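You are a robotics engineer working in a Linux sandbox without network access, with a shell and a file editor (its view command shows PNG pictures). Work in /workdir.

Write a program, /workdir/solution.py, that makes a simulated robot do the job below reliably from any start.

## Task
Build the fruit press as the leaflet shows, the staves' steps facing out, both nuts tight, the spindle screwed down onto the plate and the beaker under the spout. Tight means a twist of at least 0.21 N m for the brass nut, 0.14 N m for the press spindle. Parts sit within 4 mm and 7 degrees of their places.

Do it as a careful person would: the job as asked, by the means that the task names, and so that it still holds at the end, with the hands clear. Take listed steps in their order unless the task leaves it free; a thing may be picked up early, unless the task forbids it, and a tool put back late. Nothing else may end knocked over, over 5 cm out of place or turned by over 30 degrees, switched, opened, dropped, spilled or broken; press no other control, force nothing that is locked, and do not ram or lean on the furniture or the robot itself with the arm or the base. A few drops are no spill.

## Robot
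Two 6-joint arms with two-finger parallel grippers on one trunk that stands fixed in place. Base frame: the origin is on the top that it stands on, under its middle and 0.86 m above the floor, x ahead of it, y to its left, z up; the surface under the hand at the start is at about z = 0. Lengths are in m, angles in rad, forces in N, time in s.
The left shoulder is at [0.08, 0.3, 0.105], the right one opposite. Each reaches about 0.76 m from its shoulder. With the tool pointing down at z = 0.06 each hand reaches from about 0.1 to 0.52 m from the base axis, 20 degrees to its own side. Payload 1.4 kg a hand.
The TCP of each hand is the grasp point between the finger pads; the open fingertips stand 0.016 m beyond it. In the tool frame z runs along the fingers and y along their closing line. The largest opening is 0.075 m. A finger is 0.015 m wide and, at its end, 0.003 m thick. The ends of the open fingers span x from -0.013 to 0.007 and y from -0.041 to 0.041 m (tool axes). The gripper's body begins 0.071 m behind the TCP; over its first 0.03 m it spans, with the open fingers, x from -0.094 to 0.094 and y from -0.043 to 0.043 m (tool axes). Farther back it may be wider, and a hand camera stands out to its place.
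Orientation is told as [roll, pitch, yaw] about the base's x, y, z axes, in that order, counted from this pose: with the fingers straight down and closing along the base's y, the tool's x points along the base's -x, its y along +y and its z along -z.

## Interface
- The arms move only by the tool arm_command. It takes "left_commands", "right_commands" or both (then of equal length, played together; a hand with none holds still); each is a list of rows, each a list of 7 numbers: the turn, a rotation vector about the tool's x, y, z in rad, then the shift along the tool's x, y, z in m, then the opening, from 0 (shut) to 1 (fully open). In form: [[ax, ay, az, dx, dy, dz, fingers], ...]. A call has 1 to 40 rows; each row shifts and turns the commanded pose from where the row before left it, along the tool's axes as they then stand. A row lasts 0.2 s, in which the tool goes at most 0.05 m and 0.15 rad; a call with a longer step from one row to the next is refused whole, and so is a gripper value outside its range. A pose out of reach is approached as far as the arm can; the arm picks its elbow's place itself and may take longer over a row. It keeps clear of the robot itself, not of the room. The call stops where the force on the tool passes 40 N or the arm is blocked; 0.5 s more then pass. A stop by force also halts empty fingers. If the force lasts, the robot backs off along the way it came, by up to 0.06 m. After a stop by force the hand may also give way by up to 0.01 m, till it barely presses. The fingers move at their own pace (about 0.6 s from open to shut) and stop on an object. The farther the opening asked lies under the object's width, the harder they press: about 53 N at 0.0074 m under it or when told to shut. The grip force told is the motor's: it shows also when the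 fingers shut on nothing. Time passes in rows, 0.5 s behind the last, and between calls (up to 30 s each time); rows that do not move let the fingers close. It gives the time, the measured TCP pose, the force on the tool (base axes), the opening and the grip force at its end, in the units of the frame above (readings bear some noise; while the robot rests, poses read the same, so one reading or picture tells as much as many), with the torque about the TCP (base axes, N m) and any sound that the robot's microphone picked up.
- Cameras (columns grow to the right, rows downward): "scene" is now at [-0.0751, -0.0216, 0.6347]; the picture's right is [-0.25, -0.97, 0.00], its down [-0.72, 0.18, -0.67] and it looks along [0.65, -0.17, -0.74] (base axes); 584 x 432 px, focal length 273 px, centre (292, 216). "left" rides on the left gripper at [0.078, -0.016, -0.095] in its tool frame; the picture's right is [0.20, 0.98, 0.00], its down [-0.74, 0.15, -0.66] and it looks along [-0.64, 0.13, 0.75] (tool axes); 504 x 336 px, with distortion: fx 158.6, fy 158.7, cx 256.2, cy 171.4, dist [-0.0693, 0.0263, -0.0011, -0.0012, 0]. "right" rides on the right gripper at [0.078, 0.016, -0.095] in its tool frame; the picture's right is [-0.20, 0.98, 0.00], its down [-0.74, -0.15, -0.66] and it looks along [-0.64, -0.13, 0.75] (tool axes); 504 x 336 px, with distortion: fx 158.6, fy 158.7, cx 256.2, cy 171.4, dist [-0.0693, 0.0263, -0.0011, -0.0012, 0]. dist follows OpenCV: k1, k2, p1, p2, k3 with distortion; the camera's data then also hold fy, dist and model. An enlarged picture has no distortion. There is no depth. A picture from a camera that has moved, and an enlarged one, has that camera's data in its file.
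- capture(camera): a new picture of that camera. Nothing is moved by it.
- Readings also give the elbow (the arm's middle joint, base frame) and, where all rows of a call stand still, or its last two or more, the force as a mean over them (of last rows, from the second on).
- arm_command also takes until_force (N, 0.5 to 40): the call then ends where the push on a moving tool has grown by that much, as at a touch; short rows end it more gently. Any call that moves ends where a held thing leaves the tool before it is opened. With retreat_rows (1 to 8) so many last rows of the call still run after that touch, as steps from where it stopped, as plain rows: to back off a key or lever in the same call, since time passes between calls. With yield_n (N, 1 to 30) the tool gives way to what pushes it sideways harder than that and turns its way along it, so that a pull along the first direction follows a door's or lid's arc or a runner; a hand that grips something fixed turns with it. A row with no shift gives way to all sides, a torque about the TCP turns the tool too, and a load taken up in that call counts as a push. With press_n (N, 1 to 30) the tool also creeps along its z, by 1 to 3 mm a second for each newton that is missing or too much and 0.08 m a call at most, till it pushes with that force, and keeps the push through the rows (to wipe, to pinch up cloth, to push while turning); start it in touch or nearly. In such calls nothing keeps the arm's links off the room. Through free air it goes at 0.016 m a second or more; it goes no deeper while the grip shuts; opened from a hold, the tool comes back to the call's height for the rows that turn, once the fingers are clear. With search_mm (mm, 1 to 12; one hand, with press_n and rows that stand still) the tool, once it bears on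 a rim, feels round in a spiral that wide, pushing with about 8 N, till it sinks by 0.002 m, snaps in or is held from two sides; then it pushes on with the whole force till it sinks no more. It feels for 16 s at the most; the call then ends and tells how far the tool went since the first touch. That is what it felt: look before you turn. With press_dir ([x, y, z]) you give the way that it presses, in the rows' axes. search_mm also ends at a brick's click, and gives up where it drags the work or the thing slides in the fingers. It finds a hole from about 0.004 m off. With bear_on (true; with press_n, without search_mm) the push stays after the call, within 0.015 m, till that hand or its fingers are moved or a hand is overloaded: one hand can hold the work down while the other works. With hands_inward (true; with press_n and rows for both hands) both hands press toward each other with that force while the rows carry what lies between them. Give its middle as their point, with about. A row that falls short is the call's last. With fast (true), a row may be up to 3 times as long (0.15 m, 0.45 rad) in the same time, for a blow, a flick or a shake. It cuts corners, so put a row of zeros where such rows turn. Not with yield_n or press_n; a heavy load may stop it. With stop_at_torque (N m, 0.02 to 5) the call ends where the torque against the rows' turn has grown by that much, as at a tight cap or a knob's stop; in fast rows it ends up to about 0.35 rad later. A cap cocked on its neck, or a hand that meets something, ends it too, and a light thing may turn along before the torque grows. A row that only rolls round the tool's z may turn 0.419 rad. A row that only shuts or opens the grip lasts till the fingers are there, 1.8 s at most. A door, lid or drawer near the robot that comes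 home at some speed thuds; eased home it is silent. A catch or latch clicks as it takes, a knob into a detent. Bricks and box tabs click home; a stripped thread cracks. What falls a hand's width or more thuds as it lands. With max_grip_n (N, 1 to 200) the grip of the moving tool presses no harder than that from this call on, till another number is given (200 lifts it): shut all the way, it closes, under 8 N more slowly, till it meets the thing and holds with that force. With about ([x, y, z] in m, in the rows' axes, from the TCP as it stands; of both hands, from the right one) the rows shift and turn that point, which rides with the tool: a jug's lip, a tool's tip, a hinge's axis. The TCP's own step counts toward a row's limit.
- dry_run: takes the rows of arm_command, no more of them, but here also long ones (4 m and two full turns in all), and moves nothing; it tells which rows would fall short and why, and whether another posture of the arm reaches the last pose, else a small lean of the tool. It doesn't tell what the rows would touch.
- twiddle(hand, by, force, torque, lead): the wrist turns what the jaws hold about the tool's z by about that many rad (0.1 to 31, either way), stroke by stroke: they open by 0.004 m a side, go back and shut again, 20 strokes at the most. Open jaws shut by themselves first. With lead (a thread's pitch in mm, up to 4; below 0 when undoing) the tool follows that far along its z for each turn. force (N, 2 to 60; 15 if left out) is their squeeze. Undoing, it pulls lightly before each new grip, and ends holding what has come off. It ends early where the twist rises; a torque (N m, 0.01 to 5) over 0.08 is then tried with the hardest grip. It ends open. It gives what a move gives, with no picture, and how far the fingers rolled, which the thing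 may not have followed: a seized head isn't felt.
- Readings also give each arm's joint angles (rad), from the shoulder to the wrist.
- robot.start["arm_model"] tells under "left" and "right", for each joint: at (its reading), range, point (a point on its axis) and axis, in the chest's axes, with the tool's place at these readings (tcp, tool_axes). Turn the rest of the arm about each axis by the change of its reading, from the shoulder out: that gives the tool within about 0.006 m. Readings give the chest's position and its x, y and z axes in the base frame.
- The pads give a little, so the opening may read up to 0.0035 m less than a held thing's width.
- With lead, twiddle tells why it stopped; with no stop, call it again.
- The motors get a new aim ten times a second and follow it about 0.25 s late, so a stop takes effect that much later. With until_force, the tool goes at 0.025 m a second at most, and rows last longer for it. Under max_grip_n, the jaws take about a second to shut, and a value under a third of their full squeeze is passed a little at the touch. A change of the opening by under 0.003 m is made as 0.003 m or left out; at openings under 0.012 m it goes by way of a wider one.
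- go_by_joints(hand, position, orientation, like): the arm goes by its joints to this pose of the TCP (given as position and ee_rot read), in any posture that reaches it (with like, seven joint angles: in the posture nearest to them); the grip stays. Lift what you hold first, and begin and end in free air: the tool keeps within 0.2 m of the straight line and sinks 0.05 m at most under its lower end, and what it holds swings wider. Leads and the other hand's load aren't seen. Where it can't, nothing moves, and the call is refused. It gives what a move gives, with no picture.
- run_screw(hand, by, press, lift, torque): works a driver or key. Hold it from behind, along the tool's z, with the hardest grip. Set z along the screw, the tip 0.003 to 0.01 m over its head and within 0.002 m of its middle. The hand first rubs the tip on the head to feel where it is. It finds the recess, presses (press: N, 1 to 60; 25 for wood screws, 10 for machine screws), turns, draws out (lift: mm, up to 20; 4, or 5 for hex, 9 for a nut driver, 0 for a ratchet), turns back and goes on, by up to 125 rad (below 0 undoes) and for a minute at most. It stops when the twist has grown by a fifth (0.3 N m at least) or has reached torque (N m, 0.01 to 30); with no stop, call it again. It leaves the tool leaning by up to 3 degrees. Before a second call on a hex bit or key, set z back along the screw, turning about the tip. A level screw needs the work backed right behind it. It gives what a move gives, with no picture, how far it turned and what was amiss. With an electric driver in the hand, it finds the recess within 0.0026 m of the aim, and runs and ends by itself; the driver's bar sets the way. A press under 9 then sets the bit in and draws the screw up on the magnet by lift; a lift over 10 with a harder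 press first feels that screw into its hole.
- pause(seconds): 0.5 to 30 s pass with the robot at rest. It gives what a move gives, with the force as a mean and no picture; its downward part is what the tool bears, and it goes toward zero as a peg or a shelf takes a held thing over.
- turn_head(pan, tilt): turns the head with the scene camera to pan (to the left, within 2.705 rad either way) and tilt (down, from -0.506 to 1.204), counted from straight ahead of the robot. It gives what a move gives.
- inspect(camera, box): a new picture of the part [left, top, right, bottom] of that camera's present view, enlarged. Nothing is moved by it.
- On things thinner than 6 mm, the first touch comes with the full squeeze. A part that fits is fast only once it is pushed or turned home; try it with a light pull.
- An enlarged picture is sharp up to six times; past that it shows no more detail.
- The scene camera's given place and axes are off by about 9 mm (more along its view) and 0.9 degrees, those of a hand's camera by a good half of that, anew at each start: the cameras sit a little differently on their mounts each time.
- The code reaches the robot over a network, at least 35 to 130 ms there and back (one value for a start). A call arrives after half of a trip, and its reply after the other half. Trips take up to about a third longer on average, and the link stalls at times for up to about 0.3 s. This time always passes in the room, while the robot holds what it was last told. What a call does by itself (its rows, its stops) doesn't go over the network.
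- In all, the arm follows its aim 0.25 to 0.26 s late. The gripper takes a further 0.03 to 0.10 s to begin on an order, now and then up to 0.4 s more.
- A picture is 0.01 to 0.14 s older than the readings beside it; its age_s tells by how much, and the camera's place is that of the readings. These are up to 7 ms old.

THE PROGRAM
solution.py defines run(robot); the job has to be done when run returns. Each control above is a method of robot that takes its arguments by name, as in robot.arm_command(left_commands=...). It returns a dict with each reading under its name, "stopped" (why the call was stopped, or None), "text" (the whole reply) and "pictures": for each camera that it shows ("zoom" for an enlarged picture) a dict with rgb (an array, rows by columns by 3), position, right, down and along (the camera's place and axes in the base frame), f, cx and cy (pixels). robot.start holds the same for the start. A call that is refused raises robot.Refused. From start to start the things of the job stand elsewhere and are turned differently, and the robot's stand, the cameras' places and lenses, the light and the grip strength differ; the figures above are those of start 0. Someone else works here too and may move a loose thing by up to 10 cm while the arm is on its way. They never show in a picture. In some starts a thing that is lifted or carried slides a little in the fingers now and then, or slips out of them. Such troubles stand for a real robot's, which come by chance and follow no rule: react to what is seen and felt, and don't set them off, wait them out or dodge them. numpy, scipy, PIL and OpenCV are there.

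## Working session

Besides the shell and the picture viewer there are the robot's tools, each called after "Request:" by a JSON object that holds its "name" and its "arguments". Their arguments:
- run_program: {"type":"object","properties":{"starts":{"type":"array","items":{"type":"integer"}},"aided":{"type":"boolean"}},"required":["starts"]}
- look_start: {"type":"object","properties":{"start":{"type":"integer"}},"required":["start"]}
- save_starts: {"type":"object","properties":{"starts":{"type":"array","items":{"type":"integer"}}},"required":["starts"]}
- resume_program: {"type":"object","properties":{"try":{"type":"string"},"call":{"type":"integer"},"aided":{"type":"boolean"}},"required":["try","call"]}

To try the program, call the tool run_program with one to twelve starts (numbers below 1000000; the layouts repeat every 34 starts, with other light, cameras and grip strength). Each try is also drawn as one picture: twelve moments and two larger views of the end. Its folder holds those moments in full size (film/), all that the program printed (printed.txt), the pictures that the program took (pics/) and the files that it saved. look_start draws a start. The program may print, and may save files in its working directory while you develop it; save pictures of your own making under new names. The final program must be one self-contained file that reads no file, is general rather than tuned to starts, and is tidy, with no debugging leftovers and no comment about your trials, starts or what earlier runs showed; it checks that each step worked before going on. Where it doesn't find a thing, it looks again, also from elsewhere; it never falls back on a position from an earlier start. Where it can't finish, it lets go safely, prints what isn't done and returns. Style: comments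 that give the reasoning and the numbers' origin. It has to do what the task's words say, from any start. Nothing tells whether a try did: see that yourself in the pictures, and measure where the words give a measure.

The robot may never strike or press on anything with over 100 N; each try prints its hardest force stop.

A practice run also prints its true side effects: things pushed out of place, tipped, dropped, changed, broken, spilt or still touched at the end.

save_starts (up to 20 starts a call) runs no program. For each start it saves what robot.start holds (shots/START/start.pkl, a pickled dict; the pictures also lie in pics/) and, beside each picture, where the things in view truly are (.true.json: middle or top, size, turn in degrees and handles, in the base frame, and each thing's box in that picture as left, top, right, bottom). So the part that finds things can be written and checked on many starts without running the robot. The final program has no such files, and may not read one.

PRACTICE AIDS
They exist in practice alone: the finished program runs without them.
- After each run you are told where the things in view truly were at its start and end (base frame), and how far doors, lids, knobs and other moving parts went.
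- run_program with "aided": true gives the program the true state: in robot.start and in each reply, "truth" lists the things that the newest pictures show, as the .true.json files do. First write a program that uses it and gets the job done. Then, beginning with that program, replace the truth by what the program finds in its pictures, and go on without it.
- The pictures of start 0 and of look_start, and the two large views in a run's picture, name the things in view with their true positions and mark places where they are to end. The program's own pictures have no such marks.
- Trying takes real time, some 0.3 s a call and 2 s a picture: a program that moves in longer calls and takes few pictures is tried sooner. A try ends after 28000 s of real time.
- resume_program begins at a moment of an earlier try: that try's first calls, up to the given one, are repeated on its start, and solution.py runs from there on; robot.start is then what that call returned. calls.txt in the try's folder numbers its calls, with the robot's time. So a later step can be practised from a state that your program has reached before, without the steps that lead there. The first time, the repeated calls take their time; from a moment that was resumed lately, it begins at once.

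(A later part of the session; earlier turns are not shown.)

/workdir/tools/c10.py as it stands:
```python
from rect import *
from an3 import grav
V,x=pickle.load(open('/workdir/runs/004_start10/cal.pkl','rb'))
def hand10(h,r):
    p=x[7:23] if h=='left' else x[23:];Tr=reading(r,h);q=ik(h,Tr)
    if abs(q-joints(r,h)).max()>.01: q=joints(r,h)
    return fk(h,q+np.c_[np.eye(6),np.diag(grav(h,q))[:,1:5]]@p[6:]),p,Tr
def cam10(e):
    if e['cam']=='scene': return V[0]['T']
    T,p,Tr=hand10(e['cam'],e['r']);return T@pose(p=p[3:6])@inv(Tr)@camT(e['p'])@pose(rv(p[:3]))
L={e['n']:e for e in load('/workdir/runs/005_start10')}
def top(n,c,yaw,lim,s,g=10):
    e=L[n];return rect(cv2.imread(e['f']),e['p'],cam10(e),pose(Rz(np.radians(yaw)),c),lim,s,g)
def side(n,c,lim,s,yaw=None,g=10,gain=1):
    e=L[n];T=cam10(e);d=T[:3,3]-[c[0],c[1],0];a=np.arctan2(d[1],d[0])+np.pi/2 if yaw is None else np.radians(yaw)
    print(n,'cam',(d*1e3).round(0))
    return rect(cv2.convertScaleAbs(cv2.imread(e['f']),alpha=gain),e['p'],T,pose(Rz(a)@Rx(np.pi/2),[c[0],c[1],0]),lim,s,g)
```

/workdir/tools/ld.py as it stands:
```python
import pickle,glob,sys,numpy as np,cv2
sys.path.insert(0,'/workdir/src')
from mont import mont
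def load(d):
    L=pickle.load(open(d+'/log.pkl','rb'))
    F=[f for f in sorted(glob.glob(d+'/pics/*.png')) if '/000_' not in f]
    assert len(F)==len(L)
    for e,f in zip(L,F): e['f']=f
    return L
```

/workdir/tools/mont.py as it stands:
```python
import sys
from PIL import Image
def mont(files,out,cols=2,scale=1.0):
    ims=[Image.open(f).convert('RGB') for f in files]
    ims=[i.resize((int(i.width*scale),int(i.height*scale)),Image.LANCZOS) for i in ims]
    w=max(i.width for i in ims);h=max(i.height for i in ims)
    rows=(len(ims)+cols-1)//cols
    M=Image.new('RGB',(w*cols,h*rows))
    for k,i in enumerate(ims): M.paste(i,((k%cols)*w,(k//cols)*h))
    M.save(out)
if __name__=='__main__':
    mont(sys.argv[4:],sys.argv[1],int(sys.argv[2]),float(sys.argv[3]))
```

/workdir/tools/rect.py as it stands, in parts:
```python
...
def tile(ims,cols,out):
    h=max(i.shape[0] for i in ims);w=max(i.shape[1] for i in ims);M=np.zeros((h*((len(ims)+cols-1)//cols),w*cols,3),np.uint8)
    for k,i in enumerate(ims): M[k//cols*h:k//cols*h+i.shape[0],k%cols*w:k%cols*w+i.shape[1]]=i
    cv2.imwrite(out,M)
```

View /workdir/v/a.png

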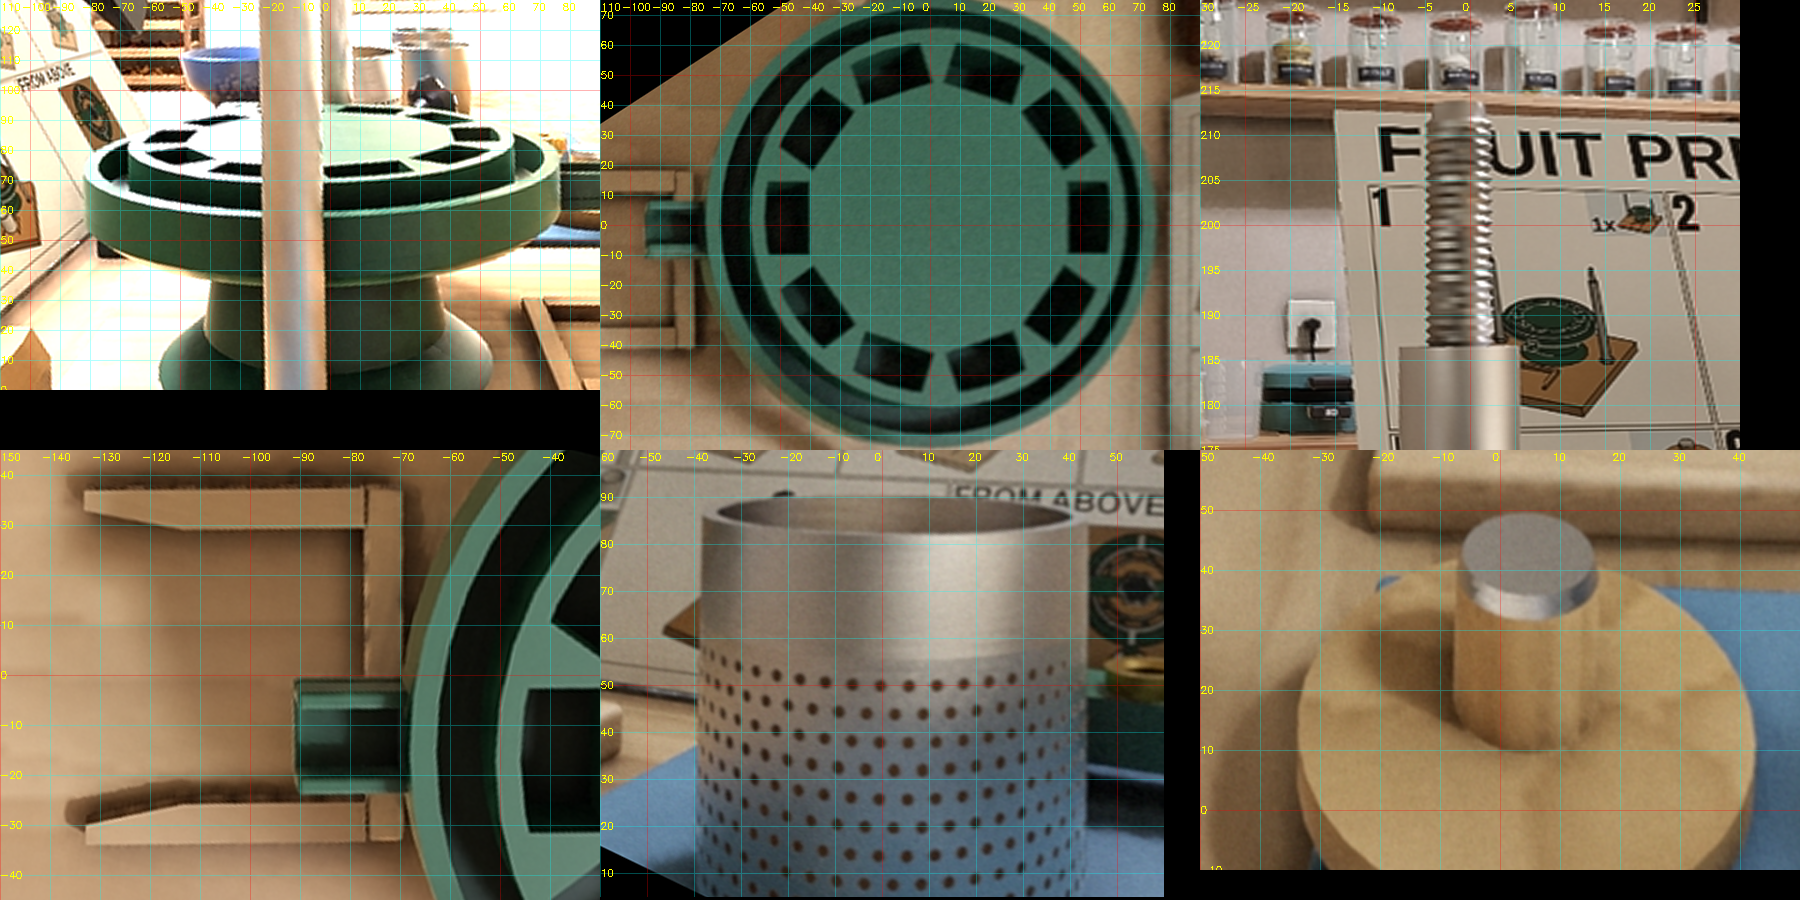

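```bash
cd /workdir; cat > src/a_kin.py <<'EOF'
import itertools

import cv2
import numpy as np
from scipy.spatial import ConvexHull, cKDTree
from scipy.spatial.transform import Rotation

MM = 0.001
DEG = np.pi / 180
UP = np.array([0.0, 0.0, 1.0])
norm = np.linalg.norm
inv = np.linalg.inv


class Trouble(Exception):
    """A step could not be done; the message says which and why."""


# ---------------------------------------------------------------- poses

def turn(vector):
    return Rotation.from_rotvec(vector).as_matrix()


def turn_of(matrix):
    return Rotation.from_matrix(matrix).as_rotvec()


def pose(rotation=np.eye(3), place=(0, 0, 0)):
    T = np.eye(4)
    T[:3, :3], T[:3, 3] = rotation, place
    return T


def shift(x=0.0, y=0.0, z=0.0):
    return pose(place=(x, y, z))


def about(axis, angle):
    """Turn about the x, y or z axis (0, 1, 2) as a pose; one for each angle of an array."""
    T = np.zeros(np.shape(angle) + (4, 4))
    i, j = (axis + 1) % 3, (axis + 2) % 3
    T[..., axis, axis] = T[..., 3, 3] = 1
    T[..., i, i] = T[..., j, j] = np.cos(angle)
    T[..., j, i] = np.sin(angle)
    T[..., i, j] = -T[..., j, i]
    return T


def rot_x(angle):
    return about(0, angle)


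def rot_y(angle):
    return about(1, angle)


def rot_z(angle):
    return about(2, angle)


def apply(T, points):
    return np.asarray(points) @ T[:3, :3].T + T[:3, 3]


def unit(v):
    return v / np.maximum(norm(v, axis=-1, keepdims=True), 1e-12)


def nudged(T, d):
    """T turned about its own origin by d[:3] and shifted by d[3:], both in the outer axes."""
    return pose(turn(d[:3]) @ T[:3, :3], T[:3, 3] + d[3:])


def gap(A, B):
    """The nudge that takes pose A to pose B."""
    return np.r_[turn_of(B[:3, :3] @ A[:3, :3].T), B[:3, 3] - A[:3, 3]]


def lean_of(T):
    return np.arccos(np.clip(T[2, 2], -1, 1))


def yaw_of(T):
    return np.arctan2(T[1, 0] - T[0, 1], T[0, 0] + T[1, 1])


def wrapped(angle):
    return (angle + np.pi) % (2 * np.pi) - np.pi


# ---------------------------------------------------------------- the arms' geometry

# Link lengths and joint ranges are those of robot.start["arm_model"], without its idle third joint.
SIDE = {"left": 1, "right": -1}
UPPER_ARM, FOREARM, WRIST = 0.264, (-0.06, 0.0, 0.245), 0.0742
TOOL = np.array([0.044, 0.0, 0.166])
JOINT_LOW = np.array([-2.583, -1.536, 0.035, -1.536, 0.035, -2.059])
JOINT_HIGH = np.array([3.019, 2.059, 3.054, 1.536, 3.107, 2.059])
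FINGERS_DOWN = np.diag([-1.0, 1.0, -1.0, 1.0])
# Link, rough mass in kg and its place. Only the shape of the sag matters: its size is measured.
LINK_MASSES = [(1, 1.47, (0, 0, 0.13)), (2, 0.98, (-0.054, 0, 0.12)), (3, 0.47, (0, 0, 0.055)),
               (4, 0.4, (0, 0, 0.03)), (5, 0.6, (0, 0, 0.085))]


def shoulder(hand):
    return np.array([0.06, 0.3 * SIDE[hand], 0.105])


def links(hand, q):
    """Poses of the six links and the tool; q may hold many postures."""
    s, q = SIDE[hand], np.moveaxis(np.asarray(q), -1, 0)
    steps = [shift(*shoulder(hand)) @ rot_z(-s * q[0]), shift(0.02) @ rot_y(q[1]),
             shift(z=UPPER_ARM) @ rot_y(q[2]), shift(*FOREARM) @ rot_y(q[3]),
             shift(z=WRIST) @ rot_x(s * (np.pi / 2 - q[4])), rot_z(-s * q[5]), shift(*TOOL)]
    return list(itertools.accumulate(steps, np.matmul))


def forward(hand, q):
    return links(hand, q)[-1]


def inverse(hand, T):
    """The elbow-up posture for each tool pose, NaN where the arm is too short."""
    s, R = SIDE[hand], T[..., :3, :3]
    x, y, z = np.moveaxis(T[..., :3, 3] - R @ TOOL - shoulder(hand), -1, 0)
    heading = np.arctan2(y, x)
    M = rot_z(-heading)[..., :3, :3] @ R
    pitch = (np.arctan2(M[..., 0, 2], M[..., 2, 2]) + 1) % (2 * np.pi) - 1
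    r, z = np.hypot(x, y) - 0.02 - WRIST * np.sin(pitch), z - WRIST * np.cos(pitch)
    a, b = UPPER_ARM, norm(FOREARM)
    cosine = (r * r + z * z - a * a - b * b) / (2 * a * b)
    bend = np.arccos(np.where(abs(cosine) < 1, cosine, np.nan))
    lift = np.arctan2(r, z) - np.arctan2(b * np.sin(bend), a + b * np.cos(bend))
    elbow = bend + np.arctan2(-FOREARM[0], FOREARM[2])
    return np.stack([-s * heading, lift, elbow, pitch - lift - elbow,
                     np.pi / 2 + s * np.arcsin(np.clip(M[..., 1, 2], -1, 1)),
                     -s * np.arctan2(M[..., 1, 0], M[..., 1, 1])], -1)


def joint_room(q):
    """How far the tightest joint is from its end; negative where out of reach."""
    return np.nan_to_num(np.minimum(q - JOINT_LOW, JOINT_HIGH - q).min(-1), nan=-1.0)


def joint_axes(hand, frames):
    s = SIDE[hand]
    return np.array([k * F[:3, i] for F, i, k in zip(frames, (2, 1, 1, 1, 0, 2), (-s, 1, 1, 1, -s, -s))])


def gravity_torques(hand, q, load=0.0):
    frames = links(hand, q)
    axes, origins = joint_axes(hand, frames), np.array([F[:3, 3] for F in frames[:6]])
    torques = np.zeros(6)
    for link, mass, place in LINK_MASSES + [(5, load, TOOL)]:
        arm = apply(frames[link], place) - origins
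        torques[:link + 1] += (9.81 * mass * (axes[:, 1] * arm[:, 0] - axes[:, 0] * arm[:, 1]))[:link + 1]
    return torques


def read_pose(reply, hand):
    rotation = Rotation.from_euler("xyz", reply[hand + "_ee_rot"]).as_matrix()
    return pose(rotation, reply[hand + "_position"]) @ FINGERS_DOWN


def read_joints(reply, hand):
    """The joint readings, refined by the tool's position, which is told with finer steps."""
    q = np.delete(np.array(reply[hand + "_joint angles"], float), 2)
    frames = links(hand, q)
    axes = joint_axes(hand, frames)
    J = np.cross(axes, frames[6][:3, 3] - np.array([F[:3, 3] for F in frames[:6]])).T
    miss = np.array(reply[hand + "_position"]) - frames[6][:3, 3]
    return q + J.T @ np.linalg.solve(J @ J.T + 0.01 * np.eye(3), miss)


EOF
cat > src/b_shape.py <<'EOF'
# ---------------------------------------------------------------- shapes

class Hull:
    """A convex solid."""

    def __init__(self, corners):
        self.corners = np.asarray(corners, float)
        self.planes = np.unique(ConvexHull(self.corners).equations.round(7), axis=0)
        self.low, self.high = self.corners.min(0), self.corners.max(0)

    def distance(self, points):
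        return (points @ self.planes[:, :3].T + self.planes[:, 3]).max(-1)

    def hides(self, points, eye):
        """Whether the solid, less a thin skin, lies between each point and the eye."""
        a = points @ self.planes[:, :3].T + self.planes[:, 3] + 0.05 * MM
        b = self.planes[:, :3] @ eye + self.planes[:, 3] + 0.05 * MM
        t = a / np.where(a == b, 1e-12, a - b)
        return np.where(a >= b, t, 0).max(1).clip(0) < np.where(a < b, t, 1).min(1).clip(None, 1)


class Tube:
    """An upright cylinder, hollow where it has a bore."""

    def __init__(self, radius, bore, bottom, top, at):
        self.radius, self.bore, self.at = radius, bore, np.asarray(at)
        self.low, self.high = np.r_[self.at - radius, bottom], np.r_[self.at + radius, top]

    def distance(self, points):
        r = norm(points[:, :2] - self.at, axis=1)
        side = np.maximum(r - self.radius, self.bore - r) if self.bore else r - self.radius
        end = np.maximum(self.low[2] - points[:, 2], points[:, 2] - self.high[2])
        return np.where((side > 0) & (end > 0), np.hypot(side, end), np.maximum(side, end))

    def hides(self, points, eye):
        skin = 0.05 * MM
        ray, p = eye - points + 1e-12, points[:, :2] - self.at
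        ends = np.array([self.low[2] + skin - points[:, 2], self.high[2] - skin - points[:, 2]]) / ray[:, 2]
        t0, t1 = ends.min(0).clip(0), ends.max(0).clip(None, 1)
        nearest = np.clip(-(p * ray[:, :2]).sum(1) / (ray[:, :2] ** 2).sum(1), t0, t1)
        r0, r1, least = (norm(p + t[:, None] * ray[:, :2], axis=1) for t in (t0, t1, nearest))
        return (t0 < t1) & (least < self.radius - skin) & (np.maximum(r0, r1) > self.bore + skin)


class Shape:
    """Solids, for hiding and for clearance, and points along the edges that a camera sees.

    It is built in mm and kept in m. An edge point has a place, the piece of edge that it stands
    for, and a radius: that of a round side, whose outline depends on where it is seen from.
    """

    def __init__(self, spacing=2.5):
        self.spacing = spacing
        self.solids = []
        self.edges = np.zeros((0, 7))

    def line(self, a, b, radius=0.0):
        a, b = np.array(a, float), np.array(b, float)
        n = int(norm(b - a) / self.spacing + 0.637) or 1
        points = a + (np.arange(n)[:, None] + 0.5) / n * (b - a)
        for r in (radius, -radius) if radius else (0.0,):
            self.edges = np.r_[self.edges, np.c_[points, np.tile(np.r_[(b - a) / n, r], (n, 1))] * MM]

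    def path(self, corners, z):
        for a, b in zip(corners, corners[1:]):
            self.line((*a, z), (*b, z))

    def loop(self, corners, z):
        self.path([*corners, corners[0]], z)

    def circle(self, radius, z, at=(0, 0)):
        n = max(16, int(2 * np.pi * radius / self.spacing))
        a = np.arange(n) * 2 * np.pi / n
        x, y, step = radius * np.cos(a), radius * np.sin(a), 2 * np.pi / n
        ring = np.c_[x + at[0], y + at[1], np.full(n, z), -y * step, x * step, np.zeros((n, 2))]
        self.edges = np.r_[self.edges, ring * MM]

    def hull(self, corners):
        self.solids.append(Hull(np.array(corners) * MM))

    def prism(self, corners, bottom, top, seen=True):
        self.hull([(*c, z) for c in corners for z in (bottom, top)])
        if seen:
            self.loop(corners, top)
            self.loop(corners, bottom)
            for c in corners:
                self.line((*c, bottom), (*c, top))

    def box(self, x0, x1, y0, y1, bottom, top, seen=True):
        self.prism([(x0, y0), (x1, y0), (x1, y1), (x0, y1)], bottom, top, seen)

    def slab(self, x0, x1, y0, y1, bottom, top, r, seen=True):
        """A box whose edges are rounded by r."""
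        corners = [(x0 + r, y0 + r), (x1 - r, y0 + r), (x1 - r, y1 - r), (x0 + r, y1 - r)]
        core = np.array([(*c, z) for c in corners for z in (bottom + r, top - r)])
        self.hull(np.concatenate([core + d for d in np.r_[np.eye(3), -np.eye(3)] * r]))
        for a, b in zip(corners, corners[1:] + corners[:1]) if seen else ():
            for z in (bottom + r, top - r):
                self.line((*a, z), (*b, z), r)

    def tube(self, radius, bottom, top, bore=0.0, at=(0, 0), seen=True):
        self.solids.append(Tube(radius * MM, bore * MM, bottom * MM, top * MM, np.array(at) * MM))
        if seen:
            self.line((*at, bottom), (*at, top), radius)
            for z in (bottom, top):
                self.circle(radius, z, at)
                if bore:
                    self.circle(bore, z, at)

    def bounds(self):
        return np.min([s.low for s in self.solids], 0), np.max([s.high for s in self.solids], 0)

    def outline(self, eye):
        """The edge points as they lie for an eye at that place."""
        points, along, radius = self.edges[:, :3], unit(self.edges[:, 3:6]), self.edges[:, 6:]
        ray = eye - points
        ray -= along * (ray * along).sum(1, keepdims=True)
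        sine = np.clip(abs(radius) / norm(ray, axis=1, keepdims=True), 0, 1)
        return points + abs(radius) * sine * unit(ray) + radius * np.sqrt(1 - sine ** 2) * np.cross(along, unit(ray))

    def hides(self, points, eye):
        return np.any([s.hides(points, eye) for s in self.solids], 0)

    def distance(self, points, reach=0.03):
        """Distance of each point from the solids, as far as it is under reach."""
        out = np.full(len(points), reach)
        for s in self.solids:
            near = np.flatnonzero(((points > s.low - reach) & (points < s.high + reach)).all(1))
            if len(near):
                out[near] = np.minimum(out[near], s.distance(points[near]))
        return out


def polar(radius, degrees):
    return radius * np.cos(degrees * DEG), radius * np.sin(degrees * DEG)


EOF
cat > src/d_view.py <<'EOF'
# ---------------------------------------------------------------- pictures

def camera_pose(picture):
    u, _, v = np.linalg.svd(np.array([picture["right"], picture["down"], picture["along"]]).T)
    return pose(u @ v, picture["position"])


class View:
    """A picture without distortion, and the edges in it."""

    def __init__(self, picture, camera):
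        self.camera = camera
        self.rgb = np.asarray(picture["rgb"], np.float32)
        self.smooth = cv2.GaussianBlur(self.rgb, (0, 0), 0.6)
        self.f = float(picture["f"])
        self.centre = np.array([picture["cx"], picture["cy"]]) - 0.5
        self.size = np.array(self.rgb.shape[1::-1])
        self.maps = {}

    def pixels(self, points):
        """Pixels of points given in the camera's axes."""
        return points[..., :2] / np.maximum(points[..., 2:], 0.01) * self.f + self.centre

    def holds(self, points, border=4):
        uv = self.pixels(points)
        return (points[..., 2] > 0.02) & ((uv > border) & (uv < self.size - 1 - border)).all(-1)

    def colours(self, uv):
        uv = uv.astype(np.float32)
        return cv2.remap(self.smooth, uv[..., 0], uv[..., 1], cv2.INTER_LINEAR, borderMode=cv2.BORDER_REPLICATE)

    def crossings(self, uv, normal, reach):
        """Offsets and strengths (0 to 1) of the edges that cross each point's normal."""
        steps = np.arange(-reach - 1, reach + 1.01, 0.5)
        line = uv[:, None] + steps[:, None] * normal[:, None]
        along = normal[:, None, ::-1] * [1, -1]
        left, middle, right = (self.colours(line + k * along) for k in (-1.5, 0, 1.5))
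        profile = (left + middle + right) / 3
        slope = norm(profile[:, 2:] - profile[:, :-2], axis=2)
        a, b, c = slope[:, :-2], slope[:, 1:-1], slope[:, 2:]
        # An edge counts only where it runs roughly the model's way.
        peak = (b > a) & (b >= c) & (norm(right - left, axis=2)[:, 2:-2] / 3 < 0.5 * b + 1.5)
        offset = steps[2:-2] + 0.25 * (a - c) / np.minimum(a - 2 * b + c, -1e-6) * peak
        contrast = b / (profile[:, 2:-2].mean(2) + 40)
        strength = np.clip((contrast - 0.02) / 0.08, 0, 1) * peak
        # The cameras' sharpening leaves a faint echo beside each strong edge.
        return offset, strength * (b > 0.45 * cv2.dilate(b, np.ones((1, 13), np.uint8)))

    def agreement(self, blur):
        """For twelve directions: how clearly an edge with that normal lies within blur pixels."""
        if not self.maps:
            soft = cv2.GaussianBlur(self.rgb, (0, 0), 0.9)
            gx, gy = (cv2.Scharr(soft, cv2.CV_32F, *d) / 32 for d in ((1, 0), (0, 1)))
            xx, xy, yy = (gx * gx).sum(2), (gx * gy).sum(2), (gy * gy).sum(2)
            slope = np.sqrt(xx + yy)
            ridge = (slope / (cv2.dilate(slope, np.ones((3, 3), np.uint8)) + 1e-6)) ** 2
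            strength = np.clip((slope / (soft.mean(2) + 40) - 0.012) / 0.06, 0, 1) * ridge
            angle = np.arctan2(2 * xy, xx - yy)
            self.maps[0] = np.array([strength * np.exp(5 * (np.cos(angle - np.float32(k * np.pi / 6)) - 1))
                                     for k in range(12)])
        if blur not in self.maps:
            disc = cv2.getStructuringElement(cv2.MORPH_ELLIPSE, (2 * blur + 1,) * 2)
            self.maps[blur] = np.array([cv2.GaussianBlur(cv2.dilate(m, disc), (0, 0), 0.6 * blur) for m in self.maps[0]])
        return self.maps[blur]

    def match(self, uv, normal, blur):
        """Agreement of the picture with edge points at these pixels; 0 outside it."""
        k = np.rint(np.arctan2(normal[..., 1], normal[..., 0]) * 12 / np.pi).astype(int) % 12
        u, v = np.rint(uv[..., 0]).astype(int), np.rint(uv[..., 1]).astype(int)
        cu, cv = u.clip(0, self.size[0] - 1), v.clip(0, self.size[1] - 1)
        return self.agreement(blur)[k, cv, cu] * ((u == cu) & (v == cv))


class Outline:
    """The edge points of one shape that a view should show, in the camera's axes."""

    def __init__(self, view, shape, T, blockers, apart=2.2):
        """T and the poses of blockers, a list of (shape, pose), are in the camera's axes too."""
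        local = shape.outline(inv(T)[:3, 3])
        points = apply(T, local)
        keep = np.flatnonzero(view.holds(points))
        for other, place in blockers:
            if len(keep):
                back = inv(place)
                keep = keep[~other.hides(apply(back, points[keep]), back[:3, 3])]
        uv = view.pixels(points[keep])
        piece = (view.pixels(points[keep] + 0.01 * shape.edges[keep, 3:6] @ T[:3, :3].T) - uv) * 100
        length, normal = norm(piece, axis=1), unit(piece)[:, ::-1] * [1, -1]
        clear = length > 0.2
        if apart and len(keep) > 1:
            # Two edges that run side by side within a few pixels blur into one: leave them out.
            i, j = cKDTree(uv).query_pairs(apart + 0.5 * np.percentile(length, 90), output_type="ndarray").T
            across = abs(((uv[i] - uv[j]) * unit(normal[i] + normal[j] * np.sign(
                (normal[i] * normal[j]).sum(1))[:, None])).sum(1))
            beside = np.sqrt(np.maximum(((uv[i] - uv[j]) ** 2).sum(1) - across ** 2, 0)) < 0.3 * (length[i] + length[j])
            crowded = beside & (across > 0.3) & (across < apart) & (abs((normal[i] * normal[j]).sum(1)) > 0.9)
            clear[i[crowded]] = clear[j[crowded]] = False
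        self.index = keep[clear]
        self.local, self.points = local[self.index], points[self.index]
        self.uv, self.normal = uv[clear], normal[clear]
        self.weight = np.minimum(length[clear] / 4, 1)
        self.view = view

    def gradient(self, points):
        """Pixels along the normals for each metre that the points move."""
        z = points[:, 2:]
        return np.c_[self.normal, -(self.normal * points[:, :2] / z).sum(1)] * self.view.f / z

    def jacobian(self, T):
        """The same for a nudge of the shape's pose T."""
        points = apply(T, self.local)
        g = self.gradient(points)
        return np.c_[np.cross(points - T[:3, 3], g), g]

    def measure(self, reach):
        self.offset, self.strength = self.view.crossings(self.uv, self.normal, reach)

    def misses(self, T, scale):
        """Pixels from each point to the likeliest edge, and how far to trust that (0 to 1)."""
        moved = ((self.view.pixels(apply(T, self.local)) - self.uv) * self.normal).sum(1)
        miss = self.offset - moved[:, None]
        trust = self.strength / (1 + (miss / scale) ** 2) ** 2
        rows, best = np.arange(len(miss)), trust.argmax(1)
        return miss[rows, best], trust[rows, best]


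EOF
cat > tools/pmodels.py <<'EOF'
# parametric models for the offline fit
DIM=dict(
 stand=dict(zt=88,zr=82,zb=65,rp=61.5,ri=71,ro=76,s0=43.5,s1=57.5,w0=12,w1=12,b0=1.5,b1=1.2,py=94,pr=6.5,pz=192,sx=-97,sw=9.5,si=6.5,sz=78,gx0=-78,gx1=-71,gi=27.5,go=35,ge=-133,gc=-113,gt=31,gz=28,x0=-170,x1=85,yw=112,bz=16,br=2.5,fr=50),
 left=dict(x0=-223.6,x1=58.4,y0=-138,y1=128,z=12,r=2,ra=-42,rb=-25,rw=5,rp=67,rz=24,ry=122),
 right=dict(x0=-257,x1=26,y0=-121,y1=140,z=12,r=2,hx=-90.5,hy=-75,hw=15,hz=46,hr=6.5),
 stave=dict(xi=6,xo=-7.5,xs=-1,wi=11.5,wo=12,ws=11.7,bi=1.5,bo=1.2,zs=64,zc=74,xt=1.5),
 hoop=dict(ro=57,ri=52.5,lx=75,lw=4,h=14),
 sieve=dict(ro=41.5,ri=38.5,h=82,zm=60),
 plate=dict(r=37.5,t=9,k=11,h=34),
 beam=dict(l=108,w=14,t=18,hy=94,hr=4.6,bo=11,bi=6,h=24),
 beaker=dict(ro=27,ri=24,h=44),
 nut=dict(r=14.7,h=13,b=4),
)
def mk(kind,d):
    from types import SimpleNamespace as NS
    d=NS(**d);s=Shape()
    if kind=='stand':
        s.tube(d.rp,d.zb,d.zt,seen=False);s.circle(d.rp,d.zt)
        s.tube(d.ro,d.zb,d.zr,d.ri,seen=False);s.circle(d.ro,d.zr);s.circle(d.ri,d.zr);s.circle(d.ro,d.zb)
        for k in range(10):
            c=[(d.s0-d.b0*t*t,d.w0*t,0) for t in(-1,-1/3,1/3,1)]+[(d.s1-d.b1*t*t,d.w1*t,0) for t in(1,1/3,-1/3,-1)]
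            s.loop(list(apply(rot_z(k*36*DEG),c)[:,:2]),d.zt)
        s.tube(38,d.bz,d.zb,seen=False);s.circle(d.fr,d.bz);s.tube(d.fr-3,d.bz,d.bz+3,seen=False)
        s.box(d.sx,-74,-d.sw,d.sw,66,68,False)
        for k in(1,-1):
            s.tube(d.pr,26,d.pz,at=(0,k*d.py),seen=False);s.line((0,k*d.py,26),(0,k*d.py,d.pz),d.pr);s.circle(d.pr,d.pz,(0,k*d.py));s.tube(4,d.pz,219,at=(0,k*d.py),seen=False);s.tube(11,16,24,at=(0,k*d.py),seen=False)
            s.box(d.sx,-76,k*d.si,k*d.sw,66,d.sz,False);s.path([(-77,k*d.si),(d.sx,k*d.si),(d.sx,k*d.sw),(-77,k*d.sw)],d.sz)
            c=[(d.gx0,k*d.gi),(d.gc,k*d.gi),(d.ge,k*d.gt),(d.ge,k*d.go),(d.gx1,k*d.go)];s.prism(c,d.bz,d.gz,False);s.path([(d.gx0,0)]+c+[(d.gx1,0)],d.gz)
        s.box(d.gx0,d.gx1,-d.go,d.go,d.bz,d.gz,False)
        s.spacing=6;s.slab(d.x0,d.x1,-d.yw,d.yw,0,d.bz,d.br)
    if kind in('left','right'):
        s.spacing=5;s.slab(d.x0,d.x1,d.y0,d.y1,0,d.z,d.r)
        if kind=='left':
            for o in(0,d.rp):
                for a,b in((d.ra-d.rw,d.ra),(d.rb,d.rb+d.rw)):
                    s.box(a+o,b+o,-d.ry,d.ry,d.z,d.rz,False);s.loop([(a+o,-d.ry),(b+o,-d.ry),(b+o,d.ry),(a+o,d.ry)],d.rz)
        else:
            s.spacing=2.5;s.box(d.hx-d.hw,d.hx+d.hw,d.hy-d.hw,d.hy+d.hw,d.z,d.hz);s.circle(d.hr,d.hz,(d.hx,d.hy))
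    if kind=='stave':
        arc=lambda x,b,w:[(x+b*t*t,w*t) for t in(-1,-1/3,1/3,1)]
        I,O,S,Tp=arc(d.xi,d.bi,d.wi),arc(d.xo,d.bo,d.wo),arc(d.xs,d.bo,d.ws),arc(d.xt,d.bo,d.ws)
        for k in range(3):
            s.prism(I[k:k+2]+O[k:k+2],0,d.zs,False)
            s.hull([(*c,z) for c in I[k:k+2] for z in(10,80)]+[(*c,z) for c in S[k:k+2] for z in(10,d.zc)]+[(*c,80) for c in Tp[k:k+2]])
        s.loop(I+Tp[::-1],80);s.path([S[0]]+O+[S[3]],d.zs)
        for k in(0,3):
            s.line((*I[k],0),(*I[k],80));s.line((*O[k],0),(*O[k],d.zs));s.line((*S[k],d.zs),(*S[k],d.zc));s.line((*S[k],d.zc),(*Tp[k],80))
    if kind=='hoop':
        s.tube(d.ro,0,d.h,d.ri)
        for k in(1,-1): s.box(-d.lw,d.lw,k*57,k*d.lx,0,d.h)
    if kind=='sieve': s.tube(d.ro,0,d.h,d.ri);s.tube(d.ri+.5,0,d.zm,seen=False);s.circle(d.ri,d.zm)
    if kind=='plate': s.tube(d.r,0,d.t);s.tube(d.k,d.t,d.h)
    if kind=='beam':
        s.box(-d.w,d.w,-d.l,d.l,0,d.t);s.tube(d.bo,d.t,d.h,d.bi)
        for k in(1,-1): s.circle(d.hr,d.t,(0,k*d.hy))
    if kind=='beaker': s.tube(d.ro,0,d.h,d.ri);s.tube(d.ro-1,0,3,seen=False)
    if kind=='nut': s.tube(d.r,0,d.h,d.b)
    return s
EOF
cat > tools/fitdims.py <<'EOF'
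import sys,os;sys.path.insert(0,'/workdir/tools')
import c10,pickle
from ld import load
for f in('src/a_kin.py','src/b_shape.py','src/d_view.py','tools/pmodels.py'): exec(open('/workdir/'+f).read())
np.set_printoptions(precision=2,suppress=True,linewidth=200)
P=lambda x,y,z,a=9.4:shift(x,y,z)@rot_z(a*DEG)
OBJ={'stand':('stand',P(.3499,.0161,0,9.6)),'left':('left',P(.3691,.2952,0)),'right':('right',P(.488,-.244,0)),'hoop':('hoop',P(.218,.311,.02)),'sieve':('sieve',P(.4,-.215,.012)),'plate':('plate',P(.252,-.192,.012)),'beam':('beam',P(.488,-.244,.022)),'beaker':('beaker',P(.188,.171,.012)),'nut':('nut',P(.278,-.32,.012)),'nut2':('nut',P(.189,-.2915,0))}
for i in range(10): OBJ['s%d'%i]=('stave',OBJ['left'][1]@shift((i//5-.5)*.067,(2-i%5)*.052,.012))
ST='/workdir/v/dims.pkl'
E=[e for d in('005_start10','004_start10') for e in load('/workdir/runs/'+d) if (e['cam']!='scene' or (e['n']<18 and d[2]=='5')) and (d[2]=='4' or e['n']<129)]
for e in E: e['key']=(e['f'][:25],e['cam'],e['r']['time'])
CAM={e['key']:shift(z=.005*(e['cam']!='scene'))@c10.cam10(e) for e in E};CAM0=dict(CAM)
if os.path.exists(ST):
    D0,OBJ,CAM,CAM0=pickle.load(open(ST,'rb'))
    for k in D0: DIM[k].update({a:b for a,b in D0[k].items() if a in DIM[k]})
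grip=Shape();grip.hull([(x*50,y*50,50*z) for x,y in((-.45,-.2),(.45,-.2),(-1.1,.4),(1.1,.4),(-1,1.3),(1,1.3)) for z in(1,.98)])
def view(e): return View(dict(e['p'],rgb=cv2.imread(e['f'])),e['cam'])
def outlines(e,v,SH):
    Ci=inv(CAM[e['key']]);bl=[(SH[k],Ci@T) for k,T in OBJ.values()]+([(grip,np.eye(4))] if e['cam']!='scene' else [])
    return {n:Outline(v,SH[k],Ci@T,bl) for n,(k,T) in OBJ.items()}
def draw(e,s=2,gain=1.2):
    v=view(e);SH={k:mk(k,d) for k,d in DIM.items()};im=cv2.resize(cv2.convertScaleAbs(v.rgb,alpha=gain),None,fx=s,fy=s,interpolation=cv2.INTER_CUBIC)
    for o in outlines(e,v,SH).values():
        for u in (o.uv+.5)*s-.5: cv2.circle(im,tuple(np.rint(u*8).astype(int)),8,(0,0,255),-1,cv2.LINE_AA,3)
    return im
def step(scale_mm,dimsig):
    SH={k:mk(k,d) for k,d in DIM.items()};DS={k:[mk(k,{**d,p:d[p]+1e-2}) for p in d] for k,d in DIM.items()}
    idx={};n=0
    for k in CAM: idx[k]=np.arange(n,n+6);n+=6
    for k in OBJ: idx['o',k]=np.arange(n,n+6);n+=6
    for k in DIM: idx['d',k]=np.arange(n,n+len(DIM[k]));n+=len(DIM[k])
    idx['px']=np.arange(n,n+3);n+=3
    H=np.zeros((n,n));g=np.zeros(n);stat={}
    for e in E:
        v=view(e);C=CAM[e['key']];Ci=inv(C)
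        for name,o in outlines(e,v,SH).items():
            if len(o.uv)<4: continue
            k,T=OBJ[name];M=Ci@T;sc=max(.8,scale_mm*MM*v.f/np.median(o.points[:,2]));o.measure(int(2.5*sc+2));m,t=o.misses(M,sc);w=t*o.weight/max(.4,sc/3)**2
            w*=min(1,150/(t*o.weight).sum().clip(1))
            G=o.gradient(o.points)@C[:3,:3].T;X=apply(C,o.points);eye=inv(M)[:3,3];Gl=G@T[:3,:3]
            Jd=np.array([((s.outline(eye)[o.index]-o.local)*Gl).sum(1)/1e-2 if len(s.edges)==len(SH[k].edges) else 0*m for s in DS[k]]).T
            J=np.c_[-np.cross(X-C[:3,3],G),-G,np.cross(X-T[:3,3],G),G,Jd,o.normal,((o.uv-v.centre)*o.normal).sum(1)*(e['cam']!='scene')];I=np.r_[idx[e['key']],idx['o',name],idx['d',k],idx['px']]
            H[np.ix_(I,I)]+=J.T@(J*w[:,None]);g[I]+=J.T@(w*m);stat.setdefault(k,[]).append(t)
    def prior(I,sig,miss=0): H[I,I]+=1/np.square(sig);g[I]+=miss/np.square(sig)
    for k in CAM: prior(idx[k],[.03]*3+[.006]*3,gap(CAM[k],CAM0[k]))
    for k in OBJ: prior(idx['o',k],[1e-5,1e-5,1e-5,1e-5,1e-5,1e-6] if k=='stand' else [1e-5,1e-5,.01,1e-6,1e-6,1e-6] if k in('left','right') else [1e-5,1e-5,.02,.002,.002,1e-6])
    for k in DIM: prior(idx['d',k],np.array([1e-4 if (k,p) in(('left','z'),('right','z'),('stave','xo')) else dimsig for p in DIM[k]]))
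    px=np.linalg.solve(H,g)[idx['px']];prior(idx['px'],1e-7);x=np.linalg.solve(H,g)
    for k in CAM: CAM[k]=nudged(CAM[k],x[idx[k]])
    for k in OBJ: OBJ[k]=(OBJ[k][0],nudged(OBJ[k][1],x[idx['o',k]]))
    for k in DIM:
        for p,d in zip(DIM[k],x[idx['d',k]]): DIM[k][p]+=d
    print(scale_mm,px*[1,1,100],{k:round(float(np.concatenate(t).mean()),2) for k,t in stat.items()},flush=True)
    pickle.dump((DIM,OBJ,CAM,CAM0),open(ST,'wb'))
def show():
    for k in DIM: print(k,' '.join('%s=%.1f'%a for a in DIM[k].items()))
    print({k:list((T[:2,3]*1e3).round(1).tolist()) for k,(_,T) in OBJ.items()})
if __name__=='__main__':
    for a in sys.argv[1:]: step(*map(float,a.split(',')))
    show()
EOF
time python3 tools/fitdims.py 5,.01 4,.01 3,.01 3,.02 2,.05 2,.1 2,.3 2,1 1.5,1 1.5,1 1.5,1 1,1 1,1 1,1
```

```text
5.0 [ 0.01 -0.06 -0.01] {'stand': 0.61, 'left': 0.64, 'right': 0.45, 'hoop': 0.71, 'sieve': 0.61, 'plate': 0.56, 'beam': 0.56, 'beaker': 0.71, 'nut': 0.57, 'stave': 0.61}
4.0 [ 0.03 -0.04 -0.02] {'stand': 0.59, 'left': 0.64, 'right': 0.45, 'hoop': 0.7, 'sieve': 0.61, 'plate': 0.66, 'beam': 0.61, 'beaker': 0.71, 'nut': 0.57, 'stave': 0.64}
3.0 [ 0.05 -0.04 -0.01] {'stand': 0.54, 'left': 0.61, 'right': 0.41, 'hoop': 0.7, 'sieve': 0.57, 'plate': 0.67, 'beam': 0.61, 'beaker': 0.67, 'nut': 0.55, 'stave': 0.65}
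3.0 [ 0.06 -0.03 -0.  ] {'stand': 0.56, 'left': 0.63, 'right': 0.45, 'hoop': 0.74, 'sieve': 0.6, 'plate': 0.71, 'beam': 0.63, 'beaker': 0.7, 'nut': 0.59, 'stave': 0.69}
2.0 [ 0.09 -0.02  0.01] {'stand': 0.48, 'left': 0.59, 'right': 0.39, 'hoop': 0.73, 'sieve': 0.51, 'plate': 0.65, 'beam': 0.58, 'beaker': 0.64, 'nut': 0.52, 'stave': 0.66}
2.0 [ 0.1  -0.01  0.02] {'stand': 0.53, 'left': 0.64, 'right': 0.43, 'hoop': 0.76, 'sieve': 0.53, 'plate': 0.69, 'beam': 0.59, 'beaker': 0.69, 'nut': 0.56, 'stave': 0.69}
2.0 [ 0.1  -0.01 -0.01] {'stand': 0.6, 'left': 0.68, 'right': 0.49, 'hoop': 0.77, 'sieve': 0.56, 'plate': 0.71, 'beam': 0.61, 'beaker': 0.73, 'nut': 0.59, 'stave': 0.7}
2.0 [ 0.1  -0.01 -0.02] {'stand': 0.65, 'left': 0.72, 'right': 0.54, 'hoop': 0.77, 'sieve': 0.59, 'plate': 0.72, 'beam': 0.64, 'beaker': 0.74, 'nut': 0.61, 'stave': 0.71}
1.5 [ 0.1  -0.01 -0.04] {'stand': 0.63, 'left': 0.7, 'right': 0.52, 'hoop': 0.75, 'sieve': 0.58, 'plate': 0.68, 'beam': 0.64, 'beaker': 0.7, 'nut': 0.57, 'stave': 0.69}
1.5 [ 0.1  -0.02 -0.06] {'stand': 0.68, 'left': 0.71, 'right': 0.54, 'hoop': 0.75, 'sieve': 0.62, 'plate': 0.69, 'beam': 0.66, 'beaker': 0.7, 'nut': 0.57, 'stave': 0.69}
1.5 [ 0.11 -0.03 -0.06] {'stand': 0.71, 'left': 0.72, 'right': 0.54, 'hoop': 0.76, 'sieve': 0.64, 'plate': 0.69, 'beam': 0.67, 'beaker': 0.7, 'nut': 0.58, 'stave': 0.69}
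1.0 [ 0.11 -0.02 -0.06] {'stand': 0.68, 'left': 0.7, 'right': 0.51, 'hoop': 0.74, 'sieve': 0.61, 'plate': 0.65, 'beam': 0.65, 'beaker': 0.65, 'nut': 0.52, 'stave': 0.66}
1.0 [ 0.11 -0.02 -0.06] {'stand': 0.69, 'left': 0.7, 'right': 0.51, 'hoop': 0.74, 'sieve': 0.61, 'plate': 0.65, 'beam': 0.65, 'beaker': 0.65, 'nut': 0.52, 'stave': 0.66}
1.0 [ 0.11 -0.02 -0.05] {'stand': 0.69, 'left': 0.7, 'right': 0.51, 'hoop': 0.74, 'sieve': 0.61, 'plate': 0.66, 'beam': 0.65, 'beaker': 0.66, 'nut': 0.53, 'stave': 0.66}
stand zt=90.8 zr=85.8 zb=70.6 rp=62.8 ri=71.7 ro=76.5 s0=43.4 s1=58.1 w0=12.0 w1=11.9 b0=0.2 b1=1.0 py=92.6 pr=6.9 pz=190.3 sx=-95.5 sw=8.8 si=6.0 sz=79.3 gx0=-77.2 gx1=-69.9 gi=27.7 go=35.9 ge=-134.2 gc=-114.1 gt=31.7 gz=23.9 x0=-166.4 x1=82.0 yw=108.8 bz=15.1 br=-1.0 fr=50.1
left x0=-221.3 x1=66.5 y0=-135.1 y1=132.4 z=12.0 r=1.8 ra=-41.3 rb=-23.7 rw=5.5 rp=66.6 rz=24.0 ry=119.6
right x0=-262.2 x1=23.1 y0=-133.0 y1=136.2 z=12.0 r=3.8 hx=-92.2 hy=-83.0 hw=16.7 hz=46.5 hr=6.5
stave xi=6.4 xo=-7.5 xs=-1.4 wi=12.0 wo=12.0 ws=11.8 bi=1.0 bo=1.3 zs=62.1 zc=74.7 xt=1.5
hoop ro=57.2 ri=52.9 lx=74.4 lw=3.7 h=14.1
sieve ro=41.4 ri=37.9 h=81.6 zm=62.2
plate r=37.4 t=9.8 k=11.2 h=33.7
beam l=107.3 w=14.1 t=17.6 hy=92.6 hr=4.2 bo=12.0 bi=7.4 h=23.7
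beaker ro=26.7 ri=23.6 h=44.1
nut r=13.7 h=13.4 b=4.0
{'stand': [350.0, 16.0], 'left': [369.1, 295.2], 'right': [488.0, -244.0], 'hoop': [219.7, 309.9], 'sieve': [399.9, -214.0], 'plate': [252.0, -190.0], 'beam': [487.1, -242.5], 'beaker': [189.0, 170.8], 'nut': [276.0, -322.3], 'nut2': [187.8, -294.0], 's0': [320.4, 390.9], 's1': [328.7, 339.8], 's2': [337.0, 288.7], 's3': [345.4, 237.6], 's4': [353.7, 186.6], 's5': [386.1, 401.6], 's6': [394.5, 350.5], 's7': [402.8, 299.5], 's8': [411.1, 248.4], 's9': [419.5, 197.4]}
real	6m35.624s
user	8m51.774s
sys	0m1.092s
```

```bash
cd /workdir
cat > /tmp/m.py <<'EOF'
import sys;sys.path.insert(0,'tools')
from fitdims import *
from rect import tile
N={e['n']:e for e in E if '005' in e['f'][:20]}
tile([draw(N[n],1.2) for n in(23,29,53,59,62,77,104,125,116)],3,'v/a.png')
EOF
python3 /tmp/m.py
```

```text
(no output)
```

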